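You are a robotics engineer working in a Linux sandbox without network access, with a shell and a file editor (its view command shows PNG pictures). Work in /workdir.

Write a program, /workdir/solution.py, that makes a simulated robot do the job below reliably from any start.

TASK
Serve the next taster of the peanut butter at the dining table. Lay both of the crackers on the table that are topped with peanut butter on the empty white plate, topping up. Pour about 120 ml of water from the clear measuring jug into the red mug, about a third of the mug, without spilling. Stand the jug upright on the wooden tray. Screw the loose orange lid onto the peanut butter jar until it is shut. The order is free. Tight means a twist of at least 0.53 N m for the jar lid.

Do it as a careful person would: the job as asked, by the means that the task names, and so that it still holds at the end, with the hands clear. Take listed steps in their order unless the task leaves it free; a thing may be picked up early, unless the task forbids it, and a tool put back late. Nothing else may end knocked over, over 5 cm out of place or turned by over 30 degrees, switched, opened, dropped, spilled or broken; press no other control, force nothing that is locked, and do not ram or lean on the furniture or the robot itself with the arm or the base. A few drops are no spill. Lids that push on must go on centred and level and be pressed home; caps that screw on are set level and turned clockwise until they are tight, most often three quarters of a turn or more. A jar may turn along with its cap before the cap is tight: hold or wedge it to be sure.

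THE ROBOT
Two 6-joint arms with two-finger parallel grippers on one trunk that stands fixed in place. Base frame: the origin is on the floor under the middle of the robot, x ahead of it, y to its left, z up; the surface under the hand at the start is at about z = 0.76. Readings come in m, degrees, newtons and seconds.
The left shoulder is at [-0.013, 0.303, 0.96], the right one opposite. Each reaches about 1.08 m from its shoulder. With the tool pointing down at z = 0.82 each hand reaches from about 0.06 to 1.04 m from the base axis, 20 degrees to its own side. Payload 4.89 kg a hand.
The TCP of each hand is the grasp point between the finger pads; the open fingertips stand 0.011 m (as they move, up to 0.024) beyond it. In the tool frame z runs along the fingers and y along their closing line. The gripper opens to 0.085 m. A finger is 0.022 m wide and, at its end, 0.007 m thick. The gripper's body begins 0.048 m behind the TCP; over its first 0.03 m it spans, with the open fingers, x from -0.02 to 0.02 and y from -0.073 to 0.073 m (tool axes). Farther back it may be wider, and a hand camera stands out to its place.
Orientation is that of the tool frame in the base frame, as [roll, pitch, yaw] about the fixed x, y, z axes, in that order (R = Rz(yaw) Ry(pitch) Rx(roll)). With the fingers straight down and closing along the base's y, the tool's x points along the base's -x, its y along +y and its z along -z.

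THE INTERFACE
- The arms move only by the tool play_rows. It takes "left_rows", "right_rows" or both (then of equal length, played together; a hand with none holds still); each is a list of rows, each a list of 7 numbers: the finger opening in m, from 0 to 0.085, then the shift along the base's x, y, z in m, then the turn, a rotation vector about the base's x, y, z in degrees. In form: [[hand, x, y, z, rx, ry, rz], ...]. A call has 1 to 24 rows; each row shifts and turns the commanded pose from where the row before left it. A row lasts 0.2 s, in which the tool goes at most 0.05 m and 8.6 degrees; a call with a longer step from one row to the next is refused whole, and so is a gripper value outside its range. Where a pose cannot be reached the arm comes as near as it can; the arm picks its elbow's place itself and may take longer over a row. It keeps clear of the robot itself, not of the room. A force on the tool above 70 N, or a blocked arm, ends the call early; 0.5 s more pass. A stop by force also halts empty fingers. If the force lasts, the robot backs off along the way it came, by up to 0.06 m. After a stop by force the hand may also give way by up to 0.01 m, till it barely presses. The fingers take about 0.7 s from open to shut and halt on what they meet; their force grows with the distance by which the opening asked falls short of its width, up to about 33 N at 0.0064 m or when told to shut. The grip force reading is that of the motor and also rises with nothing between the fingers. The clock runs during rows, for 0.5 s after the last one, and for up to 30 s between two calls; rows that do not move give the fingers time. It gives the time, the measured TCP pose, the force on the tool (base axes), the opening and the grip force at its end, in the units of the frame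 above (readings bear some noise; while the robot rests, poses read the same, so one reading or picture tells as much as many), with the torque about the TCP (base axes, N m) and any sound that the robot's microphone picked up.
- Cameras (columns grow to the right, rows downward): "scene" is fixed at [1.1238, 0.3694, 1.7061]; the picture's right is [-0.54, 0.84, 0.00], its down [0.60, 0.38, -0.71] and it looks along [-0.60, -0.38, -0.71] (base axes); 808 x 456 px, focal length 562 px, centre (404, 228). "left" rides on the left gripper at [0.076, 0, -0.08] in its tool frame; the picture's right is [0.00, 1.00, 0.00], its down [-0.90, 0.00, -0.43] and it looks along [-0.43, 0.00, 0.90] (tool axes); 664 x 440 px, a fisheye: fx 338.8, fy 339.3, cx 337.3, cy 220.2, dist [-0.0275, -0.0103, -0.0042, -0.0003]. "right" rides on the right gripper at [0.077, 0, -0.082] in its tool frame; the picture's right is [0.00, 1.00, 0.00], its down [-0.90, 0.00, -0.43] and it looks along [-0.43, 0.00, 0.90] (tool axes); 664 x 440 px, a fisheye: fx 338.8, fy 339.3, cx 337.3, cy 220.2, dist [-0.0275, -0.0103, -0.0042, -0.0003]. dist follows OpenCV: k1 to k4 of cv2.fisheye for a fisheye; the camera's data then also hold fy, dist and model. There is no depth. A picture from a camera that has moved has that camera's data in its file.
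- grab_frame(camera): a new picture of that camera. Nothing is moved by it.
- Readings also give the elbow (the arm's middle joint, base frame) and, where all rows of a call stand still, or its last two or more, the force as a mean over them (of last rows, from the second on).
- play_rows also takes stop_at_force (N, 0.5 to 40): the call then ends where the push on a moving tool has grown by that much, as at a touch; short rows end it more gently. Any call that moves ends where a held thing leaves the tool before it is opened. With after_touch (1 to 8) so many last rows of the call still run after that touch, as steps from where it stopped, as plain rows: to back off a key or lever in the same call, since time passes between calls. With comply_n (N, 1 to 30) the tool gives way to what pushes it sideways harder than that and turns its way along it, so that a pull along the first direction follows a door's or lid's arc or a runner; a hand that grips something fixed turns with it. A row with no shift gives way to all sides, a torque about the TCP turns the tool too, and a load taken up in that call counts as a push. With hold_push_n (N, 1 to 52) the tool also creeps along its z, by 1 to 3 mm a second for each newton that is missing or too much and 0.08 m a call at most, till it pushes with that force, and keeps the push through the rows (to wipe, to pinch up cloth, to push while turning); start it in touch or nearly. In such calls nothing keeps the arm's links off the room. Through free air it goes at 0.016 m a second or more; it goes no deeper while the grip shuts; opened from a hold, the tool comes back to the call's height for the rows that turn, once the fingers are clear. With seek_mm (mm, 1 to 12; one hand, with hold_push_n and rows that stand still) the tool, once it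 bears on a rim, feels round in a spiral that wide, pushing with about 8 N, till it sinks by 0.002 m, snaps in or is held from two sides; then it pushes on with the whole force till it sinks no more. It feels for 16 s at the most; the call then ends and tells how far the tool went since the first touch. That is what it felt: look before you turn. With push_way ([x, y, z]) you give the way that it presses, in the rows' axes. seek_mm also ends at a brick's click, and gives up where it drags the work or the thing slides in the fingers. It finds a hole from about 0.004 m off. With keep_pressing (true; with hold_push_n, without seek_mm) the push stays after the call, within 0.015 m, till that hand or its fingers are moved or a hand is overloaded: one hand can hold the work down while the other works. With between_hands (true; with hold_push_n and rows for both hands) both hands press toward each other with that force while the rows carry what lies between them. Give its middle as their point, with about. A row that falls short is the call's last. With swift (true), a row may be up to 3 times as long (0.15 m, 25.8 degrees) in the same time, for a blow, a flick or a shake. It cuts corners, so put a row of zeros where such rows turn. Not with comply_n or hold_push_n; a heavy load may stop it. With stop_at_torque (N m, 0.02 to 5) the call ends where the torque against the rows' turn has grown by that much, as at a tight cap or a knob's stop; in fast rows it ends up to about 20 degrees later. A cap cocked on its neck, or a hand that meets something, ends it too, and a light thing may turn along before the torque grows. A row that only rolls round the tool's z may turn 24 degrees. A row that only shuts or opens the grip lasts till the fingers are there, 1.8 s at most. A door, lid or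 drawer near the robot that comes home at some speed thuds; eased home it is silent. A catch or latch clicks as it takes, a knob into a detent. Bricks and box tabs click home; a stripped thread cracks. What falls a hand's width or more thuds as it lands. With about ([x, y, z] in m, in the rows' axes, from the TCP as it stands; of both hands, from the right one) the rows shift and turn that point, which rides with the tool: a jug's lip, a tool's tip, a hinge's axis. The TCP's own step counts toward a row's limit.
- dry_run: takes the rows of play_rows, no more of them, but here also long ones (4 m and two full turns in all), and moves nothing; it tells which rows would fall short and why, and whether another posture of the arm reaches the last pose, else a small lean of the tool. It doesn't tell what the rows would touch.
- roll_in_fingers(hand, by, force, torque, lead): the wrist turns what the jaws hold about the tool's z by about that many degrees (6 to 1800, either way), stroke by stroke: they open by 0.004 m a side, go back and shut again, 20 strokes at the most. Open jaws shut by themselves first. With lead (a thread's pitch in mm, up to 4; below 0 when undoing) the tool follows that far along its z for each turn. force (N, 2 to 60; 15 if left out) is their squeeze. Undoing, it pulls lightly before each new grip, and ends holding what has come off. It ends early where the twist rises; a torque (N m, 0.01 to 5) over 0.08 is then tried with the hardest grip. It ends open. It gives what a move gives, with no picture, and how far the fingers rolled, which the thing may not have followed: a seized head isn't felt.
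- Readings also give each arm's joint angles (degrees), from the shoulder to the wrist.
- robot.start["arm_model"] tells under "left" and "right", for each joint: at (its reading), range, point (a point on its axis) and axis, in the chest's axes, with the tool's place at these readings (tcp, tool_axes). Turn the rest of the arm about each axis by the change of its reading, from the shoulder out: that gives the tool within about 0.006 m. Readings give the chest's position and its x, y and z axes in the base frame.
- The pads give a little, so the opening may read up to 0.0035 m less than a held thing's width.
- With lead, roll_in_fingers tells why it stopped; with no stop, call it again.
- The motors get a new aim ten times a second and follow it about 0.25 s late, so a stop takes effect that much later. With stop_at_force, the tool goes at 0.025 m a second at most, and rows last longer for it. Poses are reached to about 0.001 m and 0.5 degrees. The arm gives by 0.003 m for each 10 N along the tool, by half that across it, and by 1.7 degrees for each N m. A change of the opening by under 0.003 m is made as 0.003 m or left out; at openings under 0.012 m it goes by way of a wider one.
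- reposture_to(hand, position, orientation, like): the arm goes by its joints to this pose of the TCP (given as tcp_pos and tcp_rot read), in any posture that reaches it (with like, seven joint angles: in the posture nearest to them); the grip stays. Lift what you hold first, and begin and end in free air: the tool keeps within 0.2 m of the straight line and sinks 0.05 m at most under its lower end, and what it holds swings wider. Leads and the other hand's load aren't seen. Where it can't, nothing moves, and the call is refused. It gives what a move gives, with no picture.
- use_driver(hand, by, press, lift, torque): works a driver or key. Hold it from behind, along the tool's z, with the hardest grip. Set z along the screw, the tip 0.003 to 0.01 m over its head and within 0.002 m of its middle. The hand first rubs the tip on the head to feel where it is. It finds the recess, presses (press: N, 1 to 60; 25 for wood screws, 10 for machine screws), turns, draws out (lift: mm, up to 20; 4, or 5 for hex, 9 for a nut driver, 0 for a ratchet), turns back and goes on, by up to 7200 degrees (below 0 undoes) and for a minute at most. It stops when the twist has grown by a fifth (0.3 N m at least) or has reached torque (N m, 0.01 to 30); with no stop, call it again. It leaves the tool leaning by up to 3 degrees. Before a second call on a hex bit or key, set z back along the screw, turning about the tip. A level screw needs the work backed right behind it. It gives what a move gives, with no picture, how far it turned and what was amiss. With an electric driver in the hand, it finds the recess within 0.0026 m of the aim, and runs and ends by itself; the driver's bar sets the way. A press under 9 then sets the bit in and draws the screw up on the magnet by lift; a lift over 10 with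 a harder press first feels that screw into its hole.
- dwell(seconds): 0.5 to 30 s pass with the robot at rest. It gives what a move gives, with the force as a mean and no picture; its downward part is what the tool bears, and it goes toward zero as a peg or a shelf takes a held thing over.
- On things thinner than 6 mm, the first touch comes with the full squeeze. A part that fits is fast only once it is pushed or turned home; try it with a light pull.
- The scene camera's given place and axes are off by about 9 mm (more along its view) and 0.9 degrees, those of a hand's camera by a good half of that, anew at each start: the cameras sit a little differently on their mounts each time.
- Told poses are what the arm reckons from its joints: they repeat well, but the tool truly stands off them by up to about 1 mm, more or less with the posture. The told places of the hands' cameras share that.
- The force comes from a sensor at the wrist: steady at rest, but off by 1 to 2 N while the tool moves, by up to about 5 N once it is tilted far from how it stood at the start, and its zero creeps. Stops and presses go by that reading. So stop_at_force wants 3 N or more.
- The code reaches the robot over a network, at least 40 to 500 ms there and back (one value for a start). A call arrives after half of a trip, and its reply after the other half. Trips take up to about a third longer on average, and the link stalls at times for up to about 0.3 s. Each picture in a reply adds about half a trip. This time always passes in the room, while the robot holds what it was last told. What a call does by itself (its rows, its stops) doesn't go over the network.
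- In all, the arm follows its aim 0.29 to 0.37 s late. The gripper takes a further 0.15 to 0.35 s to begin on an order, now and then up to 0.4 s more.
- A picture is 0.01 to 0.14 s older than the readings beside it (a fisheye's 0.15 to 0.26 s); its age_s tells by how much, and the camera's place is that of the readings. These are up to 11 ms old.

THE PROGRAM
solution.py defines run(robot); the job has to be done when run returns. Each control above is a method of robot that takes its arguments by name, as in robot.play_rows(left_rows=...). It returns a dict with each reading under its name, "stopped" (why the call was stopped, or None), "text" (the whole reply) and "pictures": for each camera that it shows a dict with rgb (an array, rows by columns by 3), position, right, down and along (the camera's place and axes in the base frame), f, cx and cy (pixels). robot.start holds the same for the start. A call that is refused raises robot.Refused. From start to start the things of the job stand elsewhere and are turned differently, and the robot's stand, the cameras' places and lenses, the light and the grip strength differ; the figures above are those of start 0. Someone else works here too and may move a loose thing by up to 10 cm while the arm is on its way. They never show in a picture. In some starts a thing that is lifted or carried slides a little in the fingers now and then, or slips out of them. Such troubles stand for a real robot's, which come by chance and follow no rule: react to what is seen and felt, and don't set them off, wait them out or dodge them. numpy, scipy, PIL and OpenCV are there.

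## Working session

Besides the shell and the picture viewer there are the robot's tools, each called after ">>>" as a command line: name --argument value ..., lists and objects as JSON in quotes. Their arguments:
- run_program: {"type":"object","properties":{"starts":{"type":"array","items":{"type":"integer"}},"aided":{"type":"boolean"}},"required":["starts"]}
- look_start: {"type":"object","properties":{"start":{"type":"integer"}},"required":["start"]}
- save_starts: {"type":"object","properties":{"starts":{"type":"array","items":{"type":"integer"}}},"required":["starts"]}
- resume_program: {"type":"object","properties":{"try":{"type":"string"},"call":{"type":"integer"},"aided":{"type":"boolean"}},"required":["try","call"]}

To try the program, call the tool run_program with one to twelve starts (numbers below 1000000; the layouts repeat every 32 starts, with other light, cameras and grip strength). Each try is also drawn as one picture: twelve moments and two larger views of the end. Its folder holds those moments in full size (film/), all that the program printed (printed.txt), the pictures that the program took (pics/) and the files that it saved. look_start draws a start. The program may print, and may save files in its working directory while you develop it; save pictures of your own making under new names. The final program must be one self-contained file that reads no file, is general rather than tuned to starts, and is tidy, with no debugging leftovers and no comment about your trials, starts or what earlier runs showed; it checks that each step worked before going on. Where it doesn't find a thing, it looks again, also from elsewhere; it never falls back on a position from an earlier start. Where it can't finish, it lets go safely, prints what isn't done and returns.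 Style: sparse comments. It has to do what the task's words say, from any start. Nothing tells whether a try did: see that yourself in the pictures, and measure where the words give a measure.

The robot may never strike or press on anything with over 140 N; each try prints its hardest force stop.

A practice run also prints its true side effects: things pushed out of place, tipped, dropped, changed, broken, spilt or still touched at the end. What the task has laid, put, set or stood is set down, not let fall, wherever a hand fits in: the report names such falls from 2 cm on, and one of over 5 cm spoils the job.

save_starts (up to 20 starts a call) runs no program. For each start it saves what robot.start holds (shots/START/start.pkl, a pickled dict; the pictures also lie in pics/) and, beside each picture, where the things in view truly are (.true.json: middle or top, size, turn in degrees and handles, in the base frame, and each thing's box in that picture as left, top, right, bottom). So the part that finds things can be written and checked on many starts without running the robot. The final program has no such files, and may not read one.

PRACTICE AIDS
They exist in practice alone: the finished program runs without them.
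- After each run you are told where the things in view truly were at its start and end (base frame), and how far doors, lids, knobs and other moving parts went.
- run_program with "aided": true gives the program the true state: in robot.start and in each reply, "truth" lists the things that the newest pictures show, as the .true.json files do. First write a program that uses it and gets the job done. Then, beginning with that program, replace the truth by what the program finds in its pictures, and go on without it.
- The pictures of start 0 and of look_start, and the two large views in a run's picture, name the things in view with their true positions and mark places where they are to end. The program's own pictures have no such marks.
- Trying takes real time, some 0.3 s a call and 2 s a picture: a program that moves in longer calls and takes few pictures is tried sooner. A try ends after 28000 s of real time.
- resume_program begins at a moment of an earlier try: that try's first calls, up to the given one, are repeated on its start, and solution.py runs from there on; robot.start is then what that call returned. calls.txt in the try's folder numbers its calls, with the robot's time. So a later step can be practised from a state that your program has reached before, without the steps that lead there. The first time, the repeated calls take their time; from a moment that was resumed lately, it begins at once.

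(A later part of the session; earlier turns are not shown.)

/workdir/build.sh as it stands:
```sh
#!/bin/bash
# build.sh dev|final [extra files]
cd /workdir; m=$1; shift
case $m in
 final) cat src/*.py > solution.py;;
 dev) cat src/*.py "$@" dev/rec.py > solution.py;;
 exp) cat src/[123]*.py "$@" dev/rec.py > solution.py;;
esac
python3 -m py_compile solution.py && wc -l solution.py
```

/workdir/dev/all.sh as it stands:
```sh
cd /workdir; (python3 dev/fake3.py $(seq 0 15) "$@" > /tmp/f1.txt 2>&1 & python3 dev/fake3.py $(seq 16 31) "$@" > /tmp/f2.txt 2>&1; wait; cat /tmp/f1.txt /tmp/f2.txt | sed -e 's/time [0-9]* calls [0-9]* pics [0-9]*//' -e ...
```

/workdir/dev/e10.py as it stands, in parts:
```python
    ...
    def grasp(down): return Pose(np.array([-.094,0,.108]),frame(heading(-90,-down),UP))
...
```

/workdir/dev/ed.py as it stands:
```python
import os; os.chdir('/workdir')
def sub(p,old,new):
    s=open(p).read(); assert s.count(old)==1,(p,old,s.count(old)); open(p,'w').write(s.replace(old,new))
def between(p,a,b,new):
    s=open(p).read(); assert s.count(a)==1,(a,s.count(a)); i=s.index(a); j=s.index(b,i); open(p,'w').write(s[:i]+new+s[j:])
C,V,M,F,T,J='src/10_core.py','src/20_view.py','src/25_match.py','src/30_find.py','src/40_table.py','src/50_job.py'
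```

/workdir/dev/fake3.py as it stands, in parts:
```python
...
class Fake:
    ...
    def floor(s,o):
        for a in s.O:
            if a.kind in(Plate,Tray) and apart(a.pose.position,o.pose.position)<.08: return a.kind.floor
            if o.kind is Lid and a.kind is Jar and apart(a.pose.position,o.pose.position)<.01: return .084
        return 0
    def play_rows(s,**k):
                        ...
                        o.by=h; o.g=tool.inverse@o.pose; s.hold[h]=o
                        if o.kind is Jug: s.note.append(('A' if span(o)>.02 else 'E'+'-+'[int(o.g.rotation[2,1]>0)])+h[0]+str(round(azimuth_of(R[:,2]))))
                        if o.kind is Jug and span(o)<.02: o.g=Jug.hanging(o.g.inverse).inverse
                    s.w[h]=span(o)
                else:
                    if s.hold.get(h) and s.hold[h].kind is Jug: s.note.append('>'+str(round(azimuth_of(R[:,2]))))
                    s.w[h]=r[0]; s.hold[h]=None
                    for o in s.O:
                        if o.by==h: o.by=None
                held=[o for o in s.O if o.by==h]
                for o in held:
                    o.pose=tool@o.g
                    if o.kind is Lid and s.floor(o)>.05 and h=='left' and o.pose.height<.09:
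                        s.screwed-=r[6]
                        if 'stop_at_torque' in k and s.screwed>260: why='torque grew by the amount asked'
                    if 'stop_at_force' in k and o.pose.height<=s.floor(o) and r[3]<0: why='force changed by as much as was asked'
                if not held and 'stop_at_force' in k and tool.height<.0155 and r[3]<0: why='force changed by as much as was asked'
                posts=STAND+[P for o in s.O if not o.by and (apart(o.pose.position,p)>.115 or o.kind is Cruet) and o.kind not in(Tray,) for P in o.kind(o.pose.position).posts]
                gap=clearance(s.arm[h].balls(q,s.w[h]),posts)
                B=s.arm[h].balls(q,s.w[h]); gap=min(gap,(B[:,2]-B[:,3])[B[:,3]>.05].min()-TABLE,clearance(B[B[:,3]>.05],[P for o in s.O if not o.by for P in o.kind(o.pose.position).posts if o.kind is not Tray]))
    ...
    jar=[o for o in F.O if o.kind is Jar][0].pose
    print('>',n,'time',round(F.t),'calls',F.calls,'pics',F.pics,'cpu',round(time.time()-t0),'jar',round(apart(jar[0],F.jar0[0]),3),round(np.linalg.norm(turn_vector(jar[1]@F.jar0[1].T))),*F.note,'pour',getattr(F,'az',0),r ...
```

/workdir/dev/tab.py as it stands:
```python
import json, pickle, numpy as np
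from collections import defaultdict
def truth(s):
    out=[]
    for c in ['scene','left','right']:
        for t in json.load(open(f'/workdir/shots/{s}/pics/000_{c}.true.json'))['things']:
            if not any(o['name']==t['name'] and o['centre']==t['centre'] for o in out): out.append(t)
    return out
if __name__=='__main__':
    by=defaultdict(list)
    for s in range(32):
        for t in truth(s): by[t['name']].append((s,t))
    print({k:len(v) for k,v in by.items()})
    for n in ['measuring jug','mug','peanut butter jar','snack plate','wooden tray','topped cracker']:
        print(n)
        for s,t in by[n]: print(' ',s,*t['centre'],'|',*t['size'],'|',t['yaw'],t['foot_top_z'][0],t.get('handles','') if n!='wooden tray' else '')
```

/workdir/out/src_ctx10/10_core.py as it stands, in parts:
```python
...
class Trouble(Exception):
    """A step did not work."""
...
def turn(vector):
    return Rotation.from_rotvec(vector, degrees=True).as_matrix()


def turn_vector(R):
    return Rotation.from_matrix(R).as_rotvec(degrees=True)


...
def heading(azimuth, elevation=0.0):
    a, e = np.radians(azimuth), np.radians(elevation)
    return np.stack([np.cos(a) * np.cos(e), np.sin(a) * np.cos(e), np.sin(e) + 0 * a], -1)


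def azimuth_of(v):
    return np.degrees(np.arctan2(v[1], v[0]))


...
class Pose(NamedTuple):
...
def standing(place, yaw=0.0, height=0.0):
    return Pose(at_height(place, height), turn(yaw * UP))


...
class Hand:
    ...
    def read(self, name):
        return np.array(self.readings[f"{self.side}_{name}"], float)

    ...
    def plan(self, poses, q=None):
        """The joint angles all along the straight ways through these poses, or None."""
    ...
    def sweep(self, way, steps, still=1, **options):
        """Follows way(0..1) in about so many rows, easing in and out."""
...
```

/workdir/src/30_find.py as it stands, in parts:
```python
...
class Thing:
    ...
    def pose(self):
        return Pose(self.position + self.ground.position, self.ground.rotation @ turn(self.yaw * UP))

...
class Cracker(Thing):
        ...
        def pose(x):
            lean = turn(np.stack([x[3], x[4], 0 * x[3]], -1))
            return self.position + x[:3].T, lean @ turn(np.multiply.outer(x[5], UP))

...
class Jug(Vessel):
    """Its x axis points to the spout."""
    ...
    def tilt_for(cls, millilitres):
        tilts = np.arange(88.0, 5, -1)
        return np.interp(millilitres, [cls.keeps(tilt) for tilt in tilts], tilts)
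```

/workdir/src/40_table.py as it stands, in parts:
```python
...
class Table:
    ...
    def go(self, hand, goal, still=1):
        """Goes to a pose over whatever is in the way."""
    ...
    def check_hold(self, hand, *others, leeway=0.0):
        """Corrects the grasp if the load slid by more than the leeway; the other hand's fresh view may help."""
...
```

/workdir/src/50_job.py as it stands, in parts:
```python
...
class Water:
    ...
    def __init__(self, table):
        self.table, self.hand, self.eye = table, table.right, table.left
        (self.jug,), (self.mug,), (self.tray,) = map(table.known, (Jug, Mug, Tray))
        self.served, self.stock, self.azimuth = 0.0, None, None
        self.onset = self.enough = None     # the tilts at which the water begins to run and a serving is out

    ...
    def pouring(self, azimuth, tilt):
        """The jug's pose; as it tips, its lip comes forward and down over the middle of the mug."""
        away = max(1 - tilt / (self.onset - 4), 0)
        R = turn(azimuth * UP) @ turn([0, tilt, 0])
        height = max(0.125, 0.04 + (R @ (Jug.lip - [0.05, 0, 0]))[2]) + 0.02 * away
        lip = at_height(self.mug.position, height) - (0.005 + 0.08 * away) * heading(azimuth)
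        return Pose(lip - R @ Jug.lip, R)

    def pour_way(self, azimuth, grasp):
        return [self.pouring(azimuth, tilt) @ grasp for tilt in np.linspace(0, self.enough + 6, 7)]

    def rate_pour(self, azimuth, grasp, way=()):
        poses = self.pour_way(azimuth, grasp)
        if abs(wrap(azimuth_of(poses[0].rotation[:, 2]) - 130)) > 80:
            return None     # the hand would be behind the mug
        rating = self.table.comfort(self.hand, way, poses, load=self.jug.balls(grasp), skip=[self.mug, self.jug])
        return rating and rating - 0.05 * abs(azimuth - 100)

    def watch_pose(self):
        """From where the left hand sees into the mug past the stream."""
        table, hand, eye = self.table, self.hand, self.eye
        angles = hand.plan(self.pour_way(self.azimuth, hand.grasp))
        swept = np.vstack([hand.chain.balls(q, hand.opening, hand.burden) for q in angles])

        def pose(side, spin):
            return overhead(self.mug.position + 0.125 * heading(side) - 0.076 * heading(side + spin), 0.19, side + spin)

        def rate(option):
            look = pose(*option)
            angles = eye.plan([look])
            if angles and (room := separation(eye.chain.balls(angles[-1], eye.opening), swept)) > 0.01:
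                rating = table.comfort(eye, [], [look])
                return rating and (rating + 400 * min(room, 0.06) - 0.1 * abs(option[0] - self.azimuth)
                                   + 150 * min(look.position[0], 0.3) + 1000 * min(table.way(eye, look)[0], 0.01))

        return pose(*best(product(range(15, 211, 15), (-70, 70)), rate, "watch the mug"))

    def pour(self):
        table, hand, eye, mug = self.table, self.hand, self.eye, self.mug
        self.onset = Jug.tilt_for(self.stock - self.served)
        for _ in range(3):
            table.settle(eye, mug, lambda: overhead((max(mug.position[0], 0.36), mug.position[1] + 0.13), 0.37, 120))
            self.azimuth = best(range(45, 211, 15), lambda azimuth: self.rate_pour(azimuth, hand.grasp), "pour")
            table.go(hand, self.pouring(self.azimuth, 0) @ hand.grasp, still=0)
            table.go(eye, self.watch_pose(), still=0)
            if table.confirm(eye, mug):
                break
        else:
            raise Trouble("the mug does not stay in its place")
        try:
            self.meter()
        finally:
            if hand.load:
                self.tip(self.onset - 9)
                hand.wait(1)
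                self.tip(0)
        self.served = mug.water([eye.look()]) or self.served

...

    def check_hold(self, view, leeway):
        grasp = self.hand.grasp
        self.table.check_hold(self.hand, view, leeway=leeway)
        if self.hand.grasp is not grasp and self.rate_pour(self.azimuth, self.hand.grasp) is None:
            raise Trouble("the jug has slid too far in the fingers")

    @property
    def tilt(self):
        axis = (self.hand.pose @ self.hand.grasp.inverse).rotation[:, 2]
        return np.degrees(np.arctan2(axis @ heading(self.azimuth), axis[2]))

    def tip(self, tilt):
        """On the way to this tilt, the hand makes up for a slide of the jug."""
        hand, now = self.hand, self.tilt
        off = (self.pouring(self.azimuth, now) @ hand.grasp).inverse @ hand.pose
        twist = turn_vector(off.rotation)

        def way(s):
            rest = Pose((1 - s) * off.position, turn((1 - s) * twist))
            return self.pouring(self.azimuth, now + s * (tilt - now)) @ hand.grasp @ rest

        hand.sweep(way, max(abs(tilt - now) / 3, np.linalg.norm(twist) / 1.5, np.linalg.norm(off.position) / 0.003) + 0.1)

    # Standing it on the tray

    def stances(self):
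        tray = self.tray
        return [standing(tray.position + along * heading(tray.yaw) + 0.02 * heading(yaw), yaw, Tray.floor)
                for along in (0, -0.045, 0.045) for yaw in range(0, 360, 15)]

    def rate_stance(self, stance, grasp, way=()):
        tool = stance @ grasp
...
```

```bash
cd /workdir && cat > /tmp/e.py <<'EOF'
exec(open('dev/ed.py').read())
sub(J,'''        self.served, self.stock, self.azimuth = 0.0, None, None
''','''        self.served, self.stock = 0.0, None
        self.azimuth = self.grasp = None    # those for which the pouring way is clear
''')
sub(J,'''        angles = hand.plan(self.pour_way(self.azimuth, hand.grasp))
''','''        angles = hand.plan(self.pour_way(self.azimuth, self.grasp))
''')
sub(J,'''        self.onset = Jug.tilt_for(self.stock - self.served)
        for _ in range(3):''','''        self.onset, self.grasp = Jug.tilt_for(self.stock - self.served), hand.grasp
        for _ in range(3):''')
sub(J,'''lambda azimuth: self.rate_pour(azimuth, hand.grasp), "pour")
            table.go(hand, self.pouring(self.azimuth, 0) @ hand.grasp, still=0)''','''lambda azimuth: self.rate_pour(azimuth, self.grasp), "pour")
            table.go(hand, self.pouring(self.azimuth, 0) @ self.grasp, still=0)''')
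between(J,'''    def check_hold(self, view, leeway):''','''    # Standing it on the tray''','''    def check_hold(self, view, leeway):
        hand = self.hand
        self.table.check_hold(hand, view, leeway=leeway)
        if hand.grasp is not self.grasp and self.rate_pour(self.azimuth, hand.grasp) is None:
            raise Trouble("the jug has slid too far in the fingers")
        self.grasp = hand.grasp

    @property
    def tilt(self):
        axis = (self.hand.pose @ self.grasp.inverse).rotation[:, 2]
        return np.degrees(np.arctan2(axis @ heading(self.azimuth), axis[2]))

    def tip(self, tilt):
        """On the way to this tilt, the hand makes up for a slide of the jug."""
        hand, now = self.hand, self.tilt
        off = (self.pouring(self.azimuth, now) @ self.grasp).inverse @ hand.pose
        twist = turn_vector(off.rotation)

        def way(s):
            rest = Pose((1 - s) * off.position, turn((1 - s) * twist))
            return self.pouring(self.azimuth, now + s * (tilt - now)) @ self.grasp @ rest

        hand.sweep(way, max(abs(tilt - now) / 3, np.linalg.norm(twist) / 1.5, np.linalg.norm(off.position) / 0.003) + 0.1)

''')
EOF
python3 /tmp/e.py; python3 dev/fake3.py 0 15 20 -j | cut -c1-200; cat dev/dead.py | head -30
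```

```text
Trouble: the jug has slid too far in the fingers
Trouble: the jug is not squarely between the fingers
Trouble: the jug is not squarely between the fingers
Trouble: the jug is not squarely between the fingers
Trouble: the jug is not squarely between the fingers
Trouble: the jug is not squarely between the fingers
Trouble: the jug is not squarely between the fingers
Trouble: the jug is not squarely between the fingers
Trouble: the jug is not squarely between the fingers
Trouble: the jug is not squarely between the fingers
Trouble: the jug is not squarely between the fingers
Trouble: the jug is not squarely between the fingers
Not done: pouring the water and standing the jug on the tray (the jug is not squarely between the fingers)
> 0 time 872 calls 382 pics 67 cpu 24 jar 0.0 0 E-r148 w135 slide slide >79 pour 165 54 gap 0.015 take_jug arms 0.103 right ['pour', 'meter', 'tip']
Trouble: the jug has slid too far in the fingers
> 15 time 651 calls 304 pics 71 cpu 17 jar 0.0 0 E-r-176 w165 slide slide >105 E-r108 w165 slide >137 pour 165 122 gap 0.008 pour arms 0.092 right ['stand_jug', 'go', 'move']
Not done: pouring the water and standing the jug on the tray (the mug holds about 141 ml)
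> 20 time 546 calls 259 pics 61 cpu 13 jar 0.0 0 E-r174 w-165 slide slide >124 pour -177 141 gap 0.015 take_jug arms 0.092 right ['pour', 'meter', 'tip']
import re,sys
blk=[]
for l in open('/tmp/all.txt'):
    l=l.rstrip(); blk.append(l)
    if re.match(r'> \d',l):
        gap=float(re.search(r'gap (\S+)',l).group(1))
        odd=[x for x in blk if x.startswith(('Not','> EXC')) or (x.startswith('Trouble') and not re.search('blocked|slipped',x))]
        if odd or gap<0 or ' jar ' in l:
            out=[]
            for i,x in enumerate(blk[:-1]):
                if x in odd and x[:50] not in [o[:50] for o in out]:
                    j=max([k for k in range(i) if blk[k].startswith(('> s','> b','moved'))],default=None)
                    if j is not None and blk[j] not in out: out.append(blk[j])
                    out.append(x[:9] if x.startswith('Not') else x)
            print(l[:6],re.search(r'( jar \S+ \S+)?',l[l.find('cpu')+6:]).group(0),l[l.find('gap'):l.find('arms')] if gap<0 else '','|',' | '.join(dict.fromkeys(o.replace('Trouble: ','') for o in out)))
        blk=[]
```

```bash
cd /workdir && python3 - <<'EOF'
p='dev/fake3.py'; s=open(p).read()
old="                        if o.by==h: o.by=None\n"
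new="                        if o.by==h:\n                            o.by=None\n                            if o.kind is Jug: o.pose=standing(o.pose.position,azimuth_of(o.pose.rotation[:,0]),s.floor(o))\n"
assert s.count(old)==1; open(p,'w').write(s.replace(old,new))
EOF
bash dev/all.sh -j | tail -30; python3 dev/dead.py
```

```text
Trouble: the jug has slid too far in the fingers
> 0  cpu 19 E-r148 w135 slide slide >79 E+r-102 w105 slide >153 pour 105 120 gap 0.015 take_jug arms 0.045 right pour meter tip
--
Trouble: the jug has slid too far in the fingers
> 15  cpu 18 E-r-176 w165 slide slide >105 E-r108 w165 slide >107 pour 165 122 gap -0.004 leave arms 0.092 right pour meter tip
--
Not done: pouring the water and standing the jug on the tray (the mug holds about 141 ml)
> 20  cpu 13 E-r174 w-165 slide slide >124 pour -177 141 gap 0.015 take_jug arms 0.092 right pour meter tip

0:0.015/0.045 1:0.016/0.031 2:0.015/0.032 3:0.016/0.066 4:0.015/0.005 5:0.015/0.079 6:0.008/0.094 7:0.013/0.077 8:0.005/0.091 9:0.006/0.022 10:0.016/0.092 11:0.005/0.101 12:0.005/0.095 13:0.002/0.031 14:0.014/0.066 15:-0.004/0.092 16:0.015/0.049 17:0.016/0.085 18:0.002/0.046 19:0.009/0.039 20:0.015/0.092 21:0.015/0.044 22:0.016/0.067 23:0.015/0.091 24:0.016/0.006 25:0.016/0.072 26:0.014/0.091 27:0.009/0.097 28:0.016/0.095 29:0.016/0.098 30:0.003/0.091 31:0.005/0.098 > 0  c   | the jug has slid too far in the fingers
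> 15    gap -0.004 leave  | the jug has slid too far in the fingers
> 20     | Not done:
```

```bash
cd /workdir && sed -e "s/'gap',F.low\[0\],F.low\[3\]\[0\]/'gap',*F.low/" dev/fake3.py > /tmp/fk.py && python3 /tmp/fk.py 15 -j | tail -1 | cut -c1-300
```

```text
> 15 time 654 calls 305 pics 71 cpu 19 jar 0.0 0 E-r-176 w165 slide slide >105 E-r108 w165 slide >107 pour 165 122 gap -0.004 right [0.54 0.43 0.89] ['leave', 'approach', 'move', 'sweep'] arms 0.092 right ['pour', 'meter', 'tip']
```

```bash
cd /workdir && ./build.sh dev && cp -r src out/src_ctx11a && cat dev/rec.py && (bash dev/all.sh -s -m > /tmp/sm.txt 2>&1; python3 dev/dead.py)
```

```text
2021 solution.py


# ---- dev recorder
import pickle as _pk, sys as _sys, traceback as _tb
_LOG=[]; TRUTH=[]
class _Rec:
    def __init__(s,robot): s._r=robot; s.start=robot.start; s.Refused=robot.Refused; s.last=robot.start; s.n=0; s._t(robot.start)
    now=[]
    def _t(s,r):
        for t in r.get('truth') or []:
            if 'centre' not in t: continue
            same=[o for o in TRUTH if o['name']==t['name']]
            if t['name'] in('mug','topped cracker','peanut butter dollop','teaspoon'): same=[o for o in same if apart(o['centre'],t['centre'])<.03]
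            for o in same: TRUTH.remove(o)
            TRUTH.append(t)
        s.now=TRUTH
    def __getattr__(s,name):
        f=getattr(s._r,name)
        def call(**k):
            r=f(**k); s._t(r); s.n+=1
            fr=_sys._getframe(1); st=[]
            while fr and fr.f_code.co_name!='run': st.append(fr.f_code.co_name); fr=fr.f_back
            e=dict(call=name,n=s.n,stack=st[::-1],truth=r.get('truth'),opt={a:b for a,b in k.items() if 'rows' not in a},tag=getattr(s,'_tag',''))
            if name=='grab_frame':
                p=dict(r['pictures'][k['camera']]); p['png']=cv2.imencode('.png',p.pop('rgb'))[1]; e['pic']=p
            else: s.last=r
            e['state']={a:b for a,b in s.last.items() if a not in('pictures','arm_model','truth','text')}
            _LOG.append(e); return r
        return call
    _tag=''
_print=print; _F=open('log.txt','w'); _RB=[]
def print(*a,**k):
    t=_RB[0].last.get('clock',0) if _RB else 0
    a=[round(float(x),4) if isinstance(x,float) else x for x in a]
    _print(f'{_RB[0].n if _RB else 0:4d} {t:6.1f}',*a,file=_F,flush=True)
    if str(a[0]).startswith(('Trouble','Not done','served')): _print(_RB[0].n,*a)
_NM={'cracker':'topped cracker','lid':'jar lid','jar':'peanut butter jar','plate':'snack plate','red mug':'mug','jug':'measuring jug','tray':'wooden tray','cruet stand':'pine cone'}
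def _err(th):
    T=[t for t in _RB[0].now if t['name']==_NM[th.name]]
    if not T: return ''
    ax=lambda t:np.array(t['centre'])-{'mug':.019,'measuring jug':.015}.get(t['name'],0)*heading(t['yaw'])
    t=min(T,key=lambda t:apart(ax(t),th.position)); e=((th.position-ax(t))[:2]*1e3).round(1)
    return f'err {e} '+(f'{wrap(th.yaw-t["yaw"]-180*(th.name=="jug"),th.period):.1f}' if th.period else '')+(' BIG' if np.hypot(*e)>6 else '')
def _hook(cls,name,after):
    f=getattr(cls,name)
    def g(s,*a,**k):
        pre=getattr(a[0],'grasp',None) if a else None
        r=f(s,*a,**k); after(s,a,r,pre); return r
    setattr(cls,name,g)
if 'Table' in globals():
    _hook(Table,'update',lambda s,a,r,p:print('update',a[0].name,a[0].position[:2],'off',r,'rating',round(a[0].rating,2),_err(a[0])))
    _hook(Table,'explore',lambda s,a,r,p:[print('seek',t.name,t.position[:2],round(t.rating,2),_err(t)) for t in s.things])
    _hook(Table,'survey',lambda s,a,r,p:print('mount',a[0].side,a[0].mount*[1e3,1e3,1e3,1,1,1]))
    _hook(Table,'seize',lambda s,a,r,p:print('took',a[1].name,a[0].side,'yaw',round(a[0].yaw),'lean',round(np.linalg.norm(swing_and_yaw(a[0].pose.rotation)[0])),'w',a[0].width,'h',a[0].pose.height))
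    _hook(Table,'gauge',lambda s,a,r,p:print('gauge',a[1].name,r,_err(a[1])))
    _hook(Mug,'water',lambda s,a,r,p:print('level',r and round(r),'tilt',_W and round(_W[0].tilt,1)))
    _W=[]; _hook(Water,'__init__',lambda s,a,r,p:_W.append(s))
    _hook(Water,'pour',lambda s,a,r,p:print('served',round(s.served),'az',s.azimuth))
    _hook(Closing,'stroke',lambda s,a,r,p:print('stroke',r,'turned',round(s.turned),'moment',s.left.read('moment')[2],'h',s.left.pose.height))
    _hook(Closing,'screw',lambda s,a,r,p:print('served lid turned',round(s.turned)))
    _hook(Table,'check_hold',lambda s,a,r,p:a[0].grasp is p or print('hold',a[0].load.name,a[0].side,((a[0].grasp.inverse@p).position*1e3).round(1),turn_vector((a[0].grasp.inverse@p).rotation).round(1)))
    _hook(Cracker,'study',lambda s,a,r,p:print('study',r,s.pose.position,'tilt',round(s.tilt),'yaw',round(s.yaw%90),'rating',round(s.rating,2),[(t['centre'],t['yaw']%90,t['tilt']) for t in _LOG[-1]['truth'] or [] if t['name']=='topped cracker' and apart(t['centre'],s.position)<.05]))
    _hook(Hand,'feel',lambda s,a,r,p:print('feel',s.load and s.load.name,r,'h',s.pose.height,'foot',s.load and (s.pose@s.grasp.inverse).height))
_run=run
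def run(robot):
    np.set_printoptions(precision=4,suppress=True,linewidth=170)
    _RB.append(_Rec(robot))
    try: _run(_RB[0])
    except Exception: _tb.print_exc(file=_sys.stdout)
    finally: print('end'); _pk.dump(dict(log=_LOG,model=robot.start.get('arm_model')),open('log.pkl','wb'))
> 13     | > block right survey looks go move | the right arm cannot reach 0.56 0.18 0.98
> 16     | > block left fetch_lid seize move | the lid is no longer to be seen | Not done:
```

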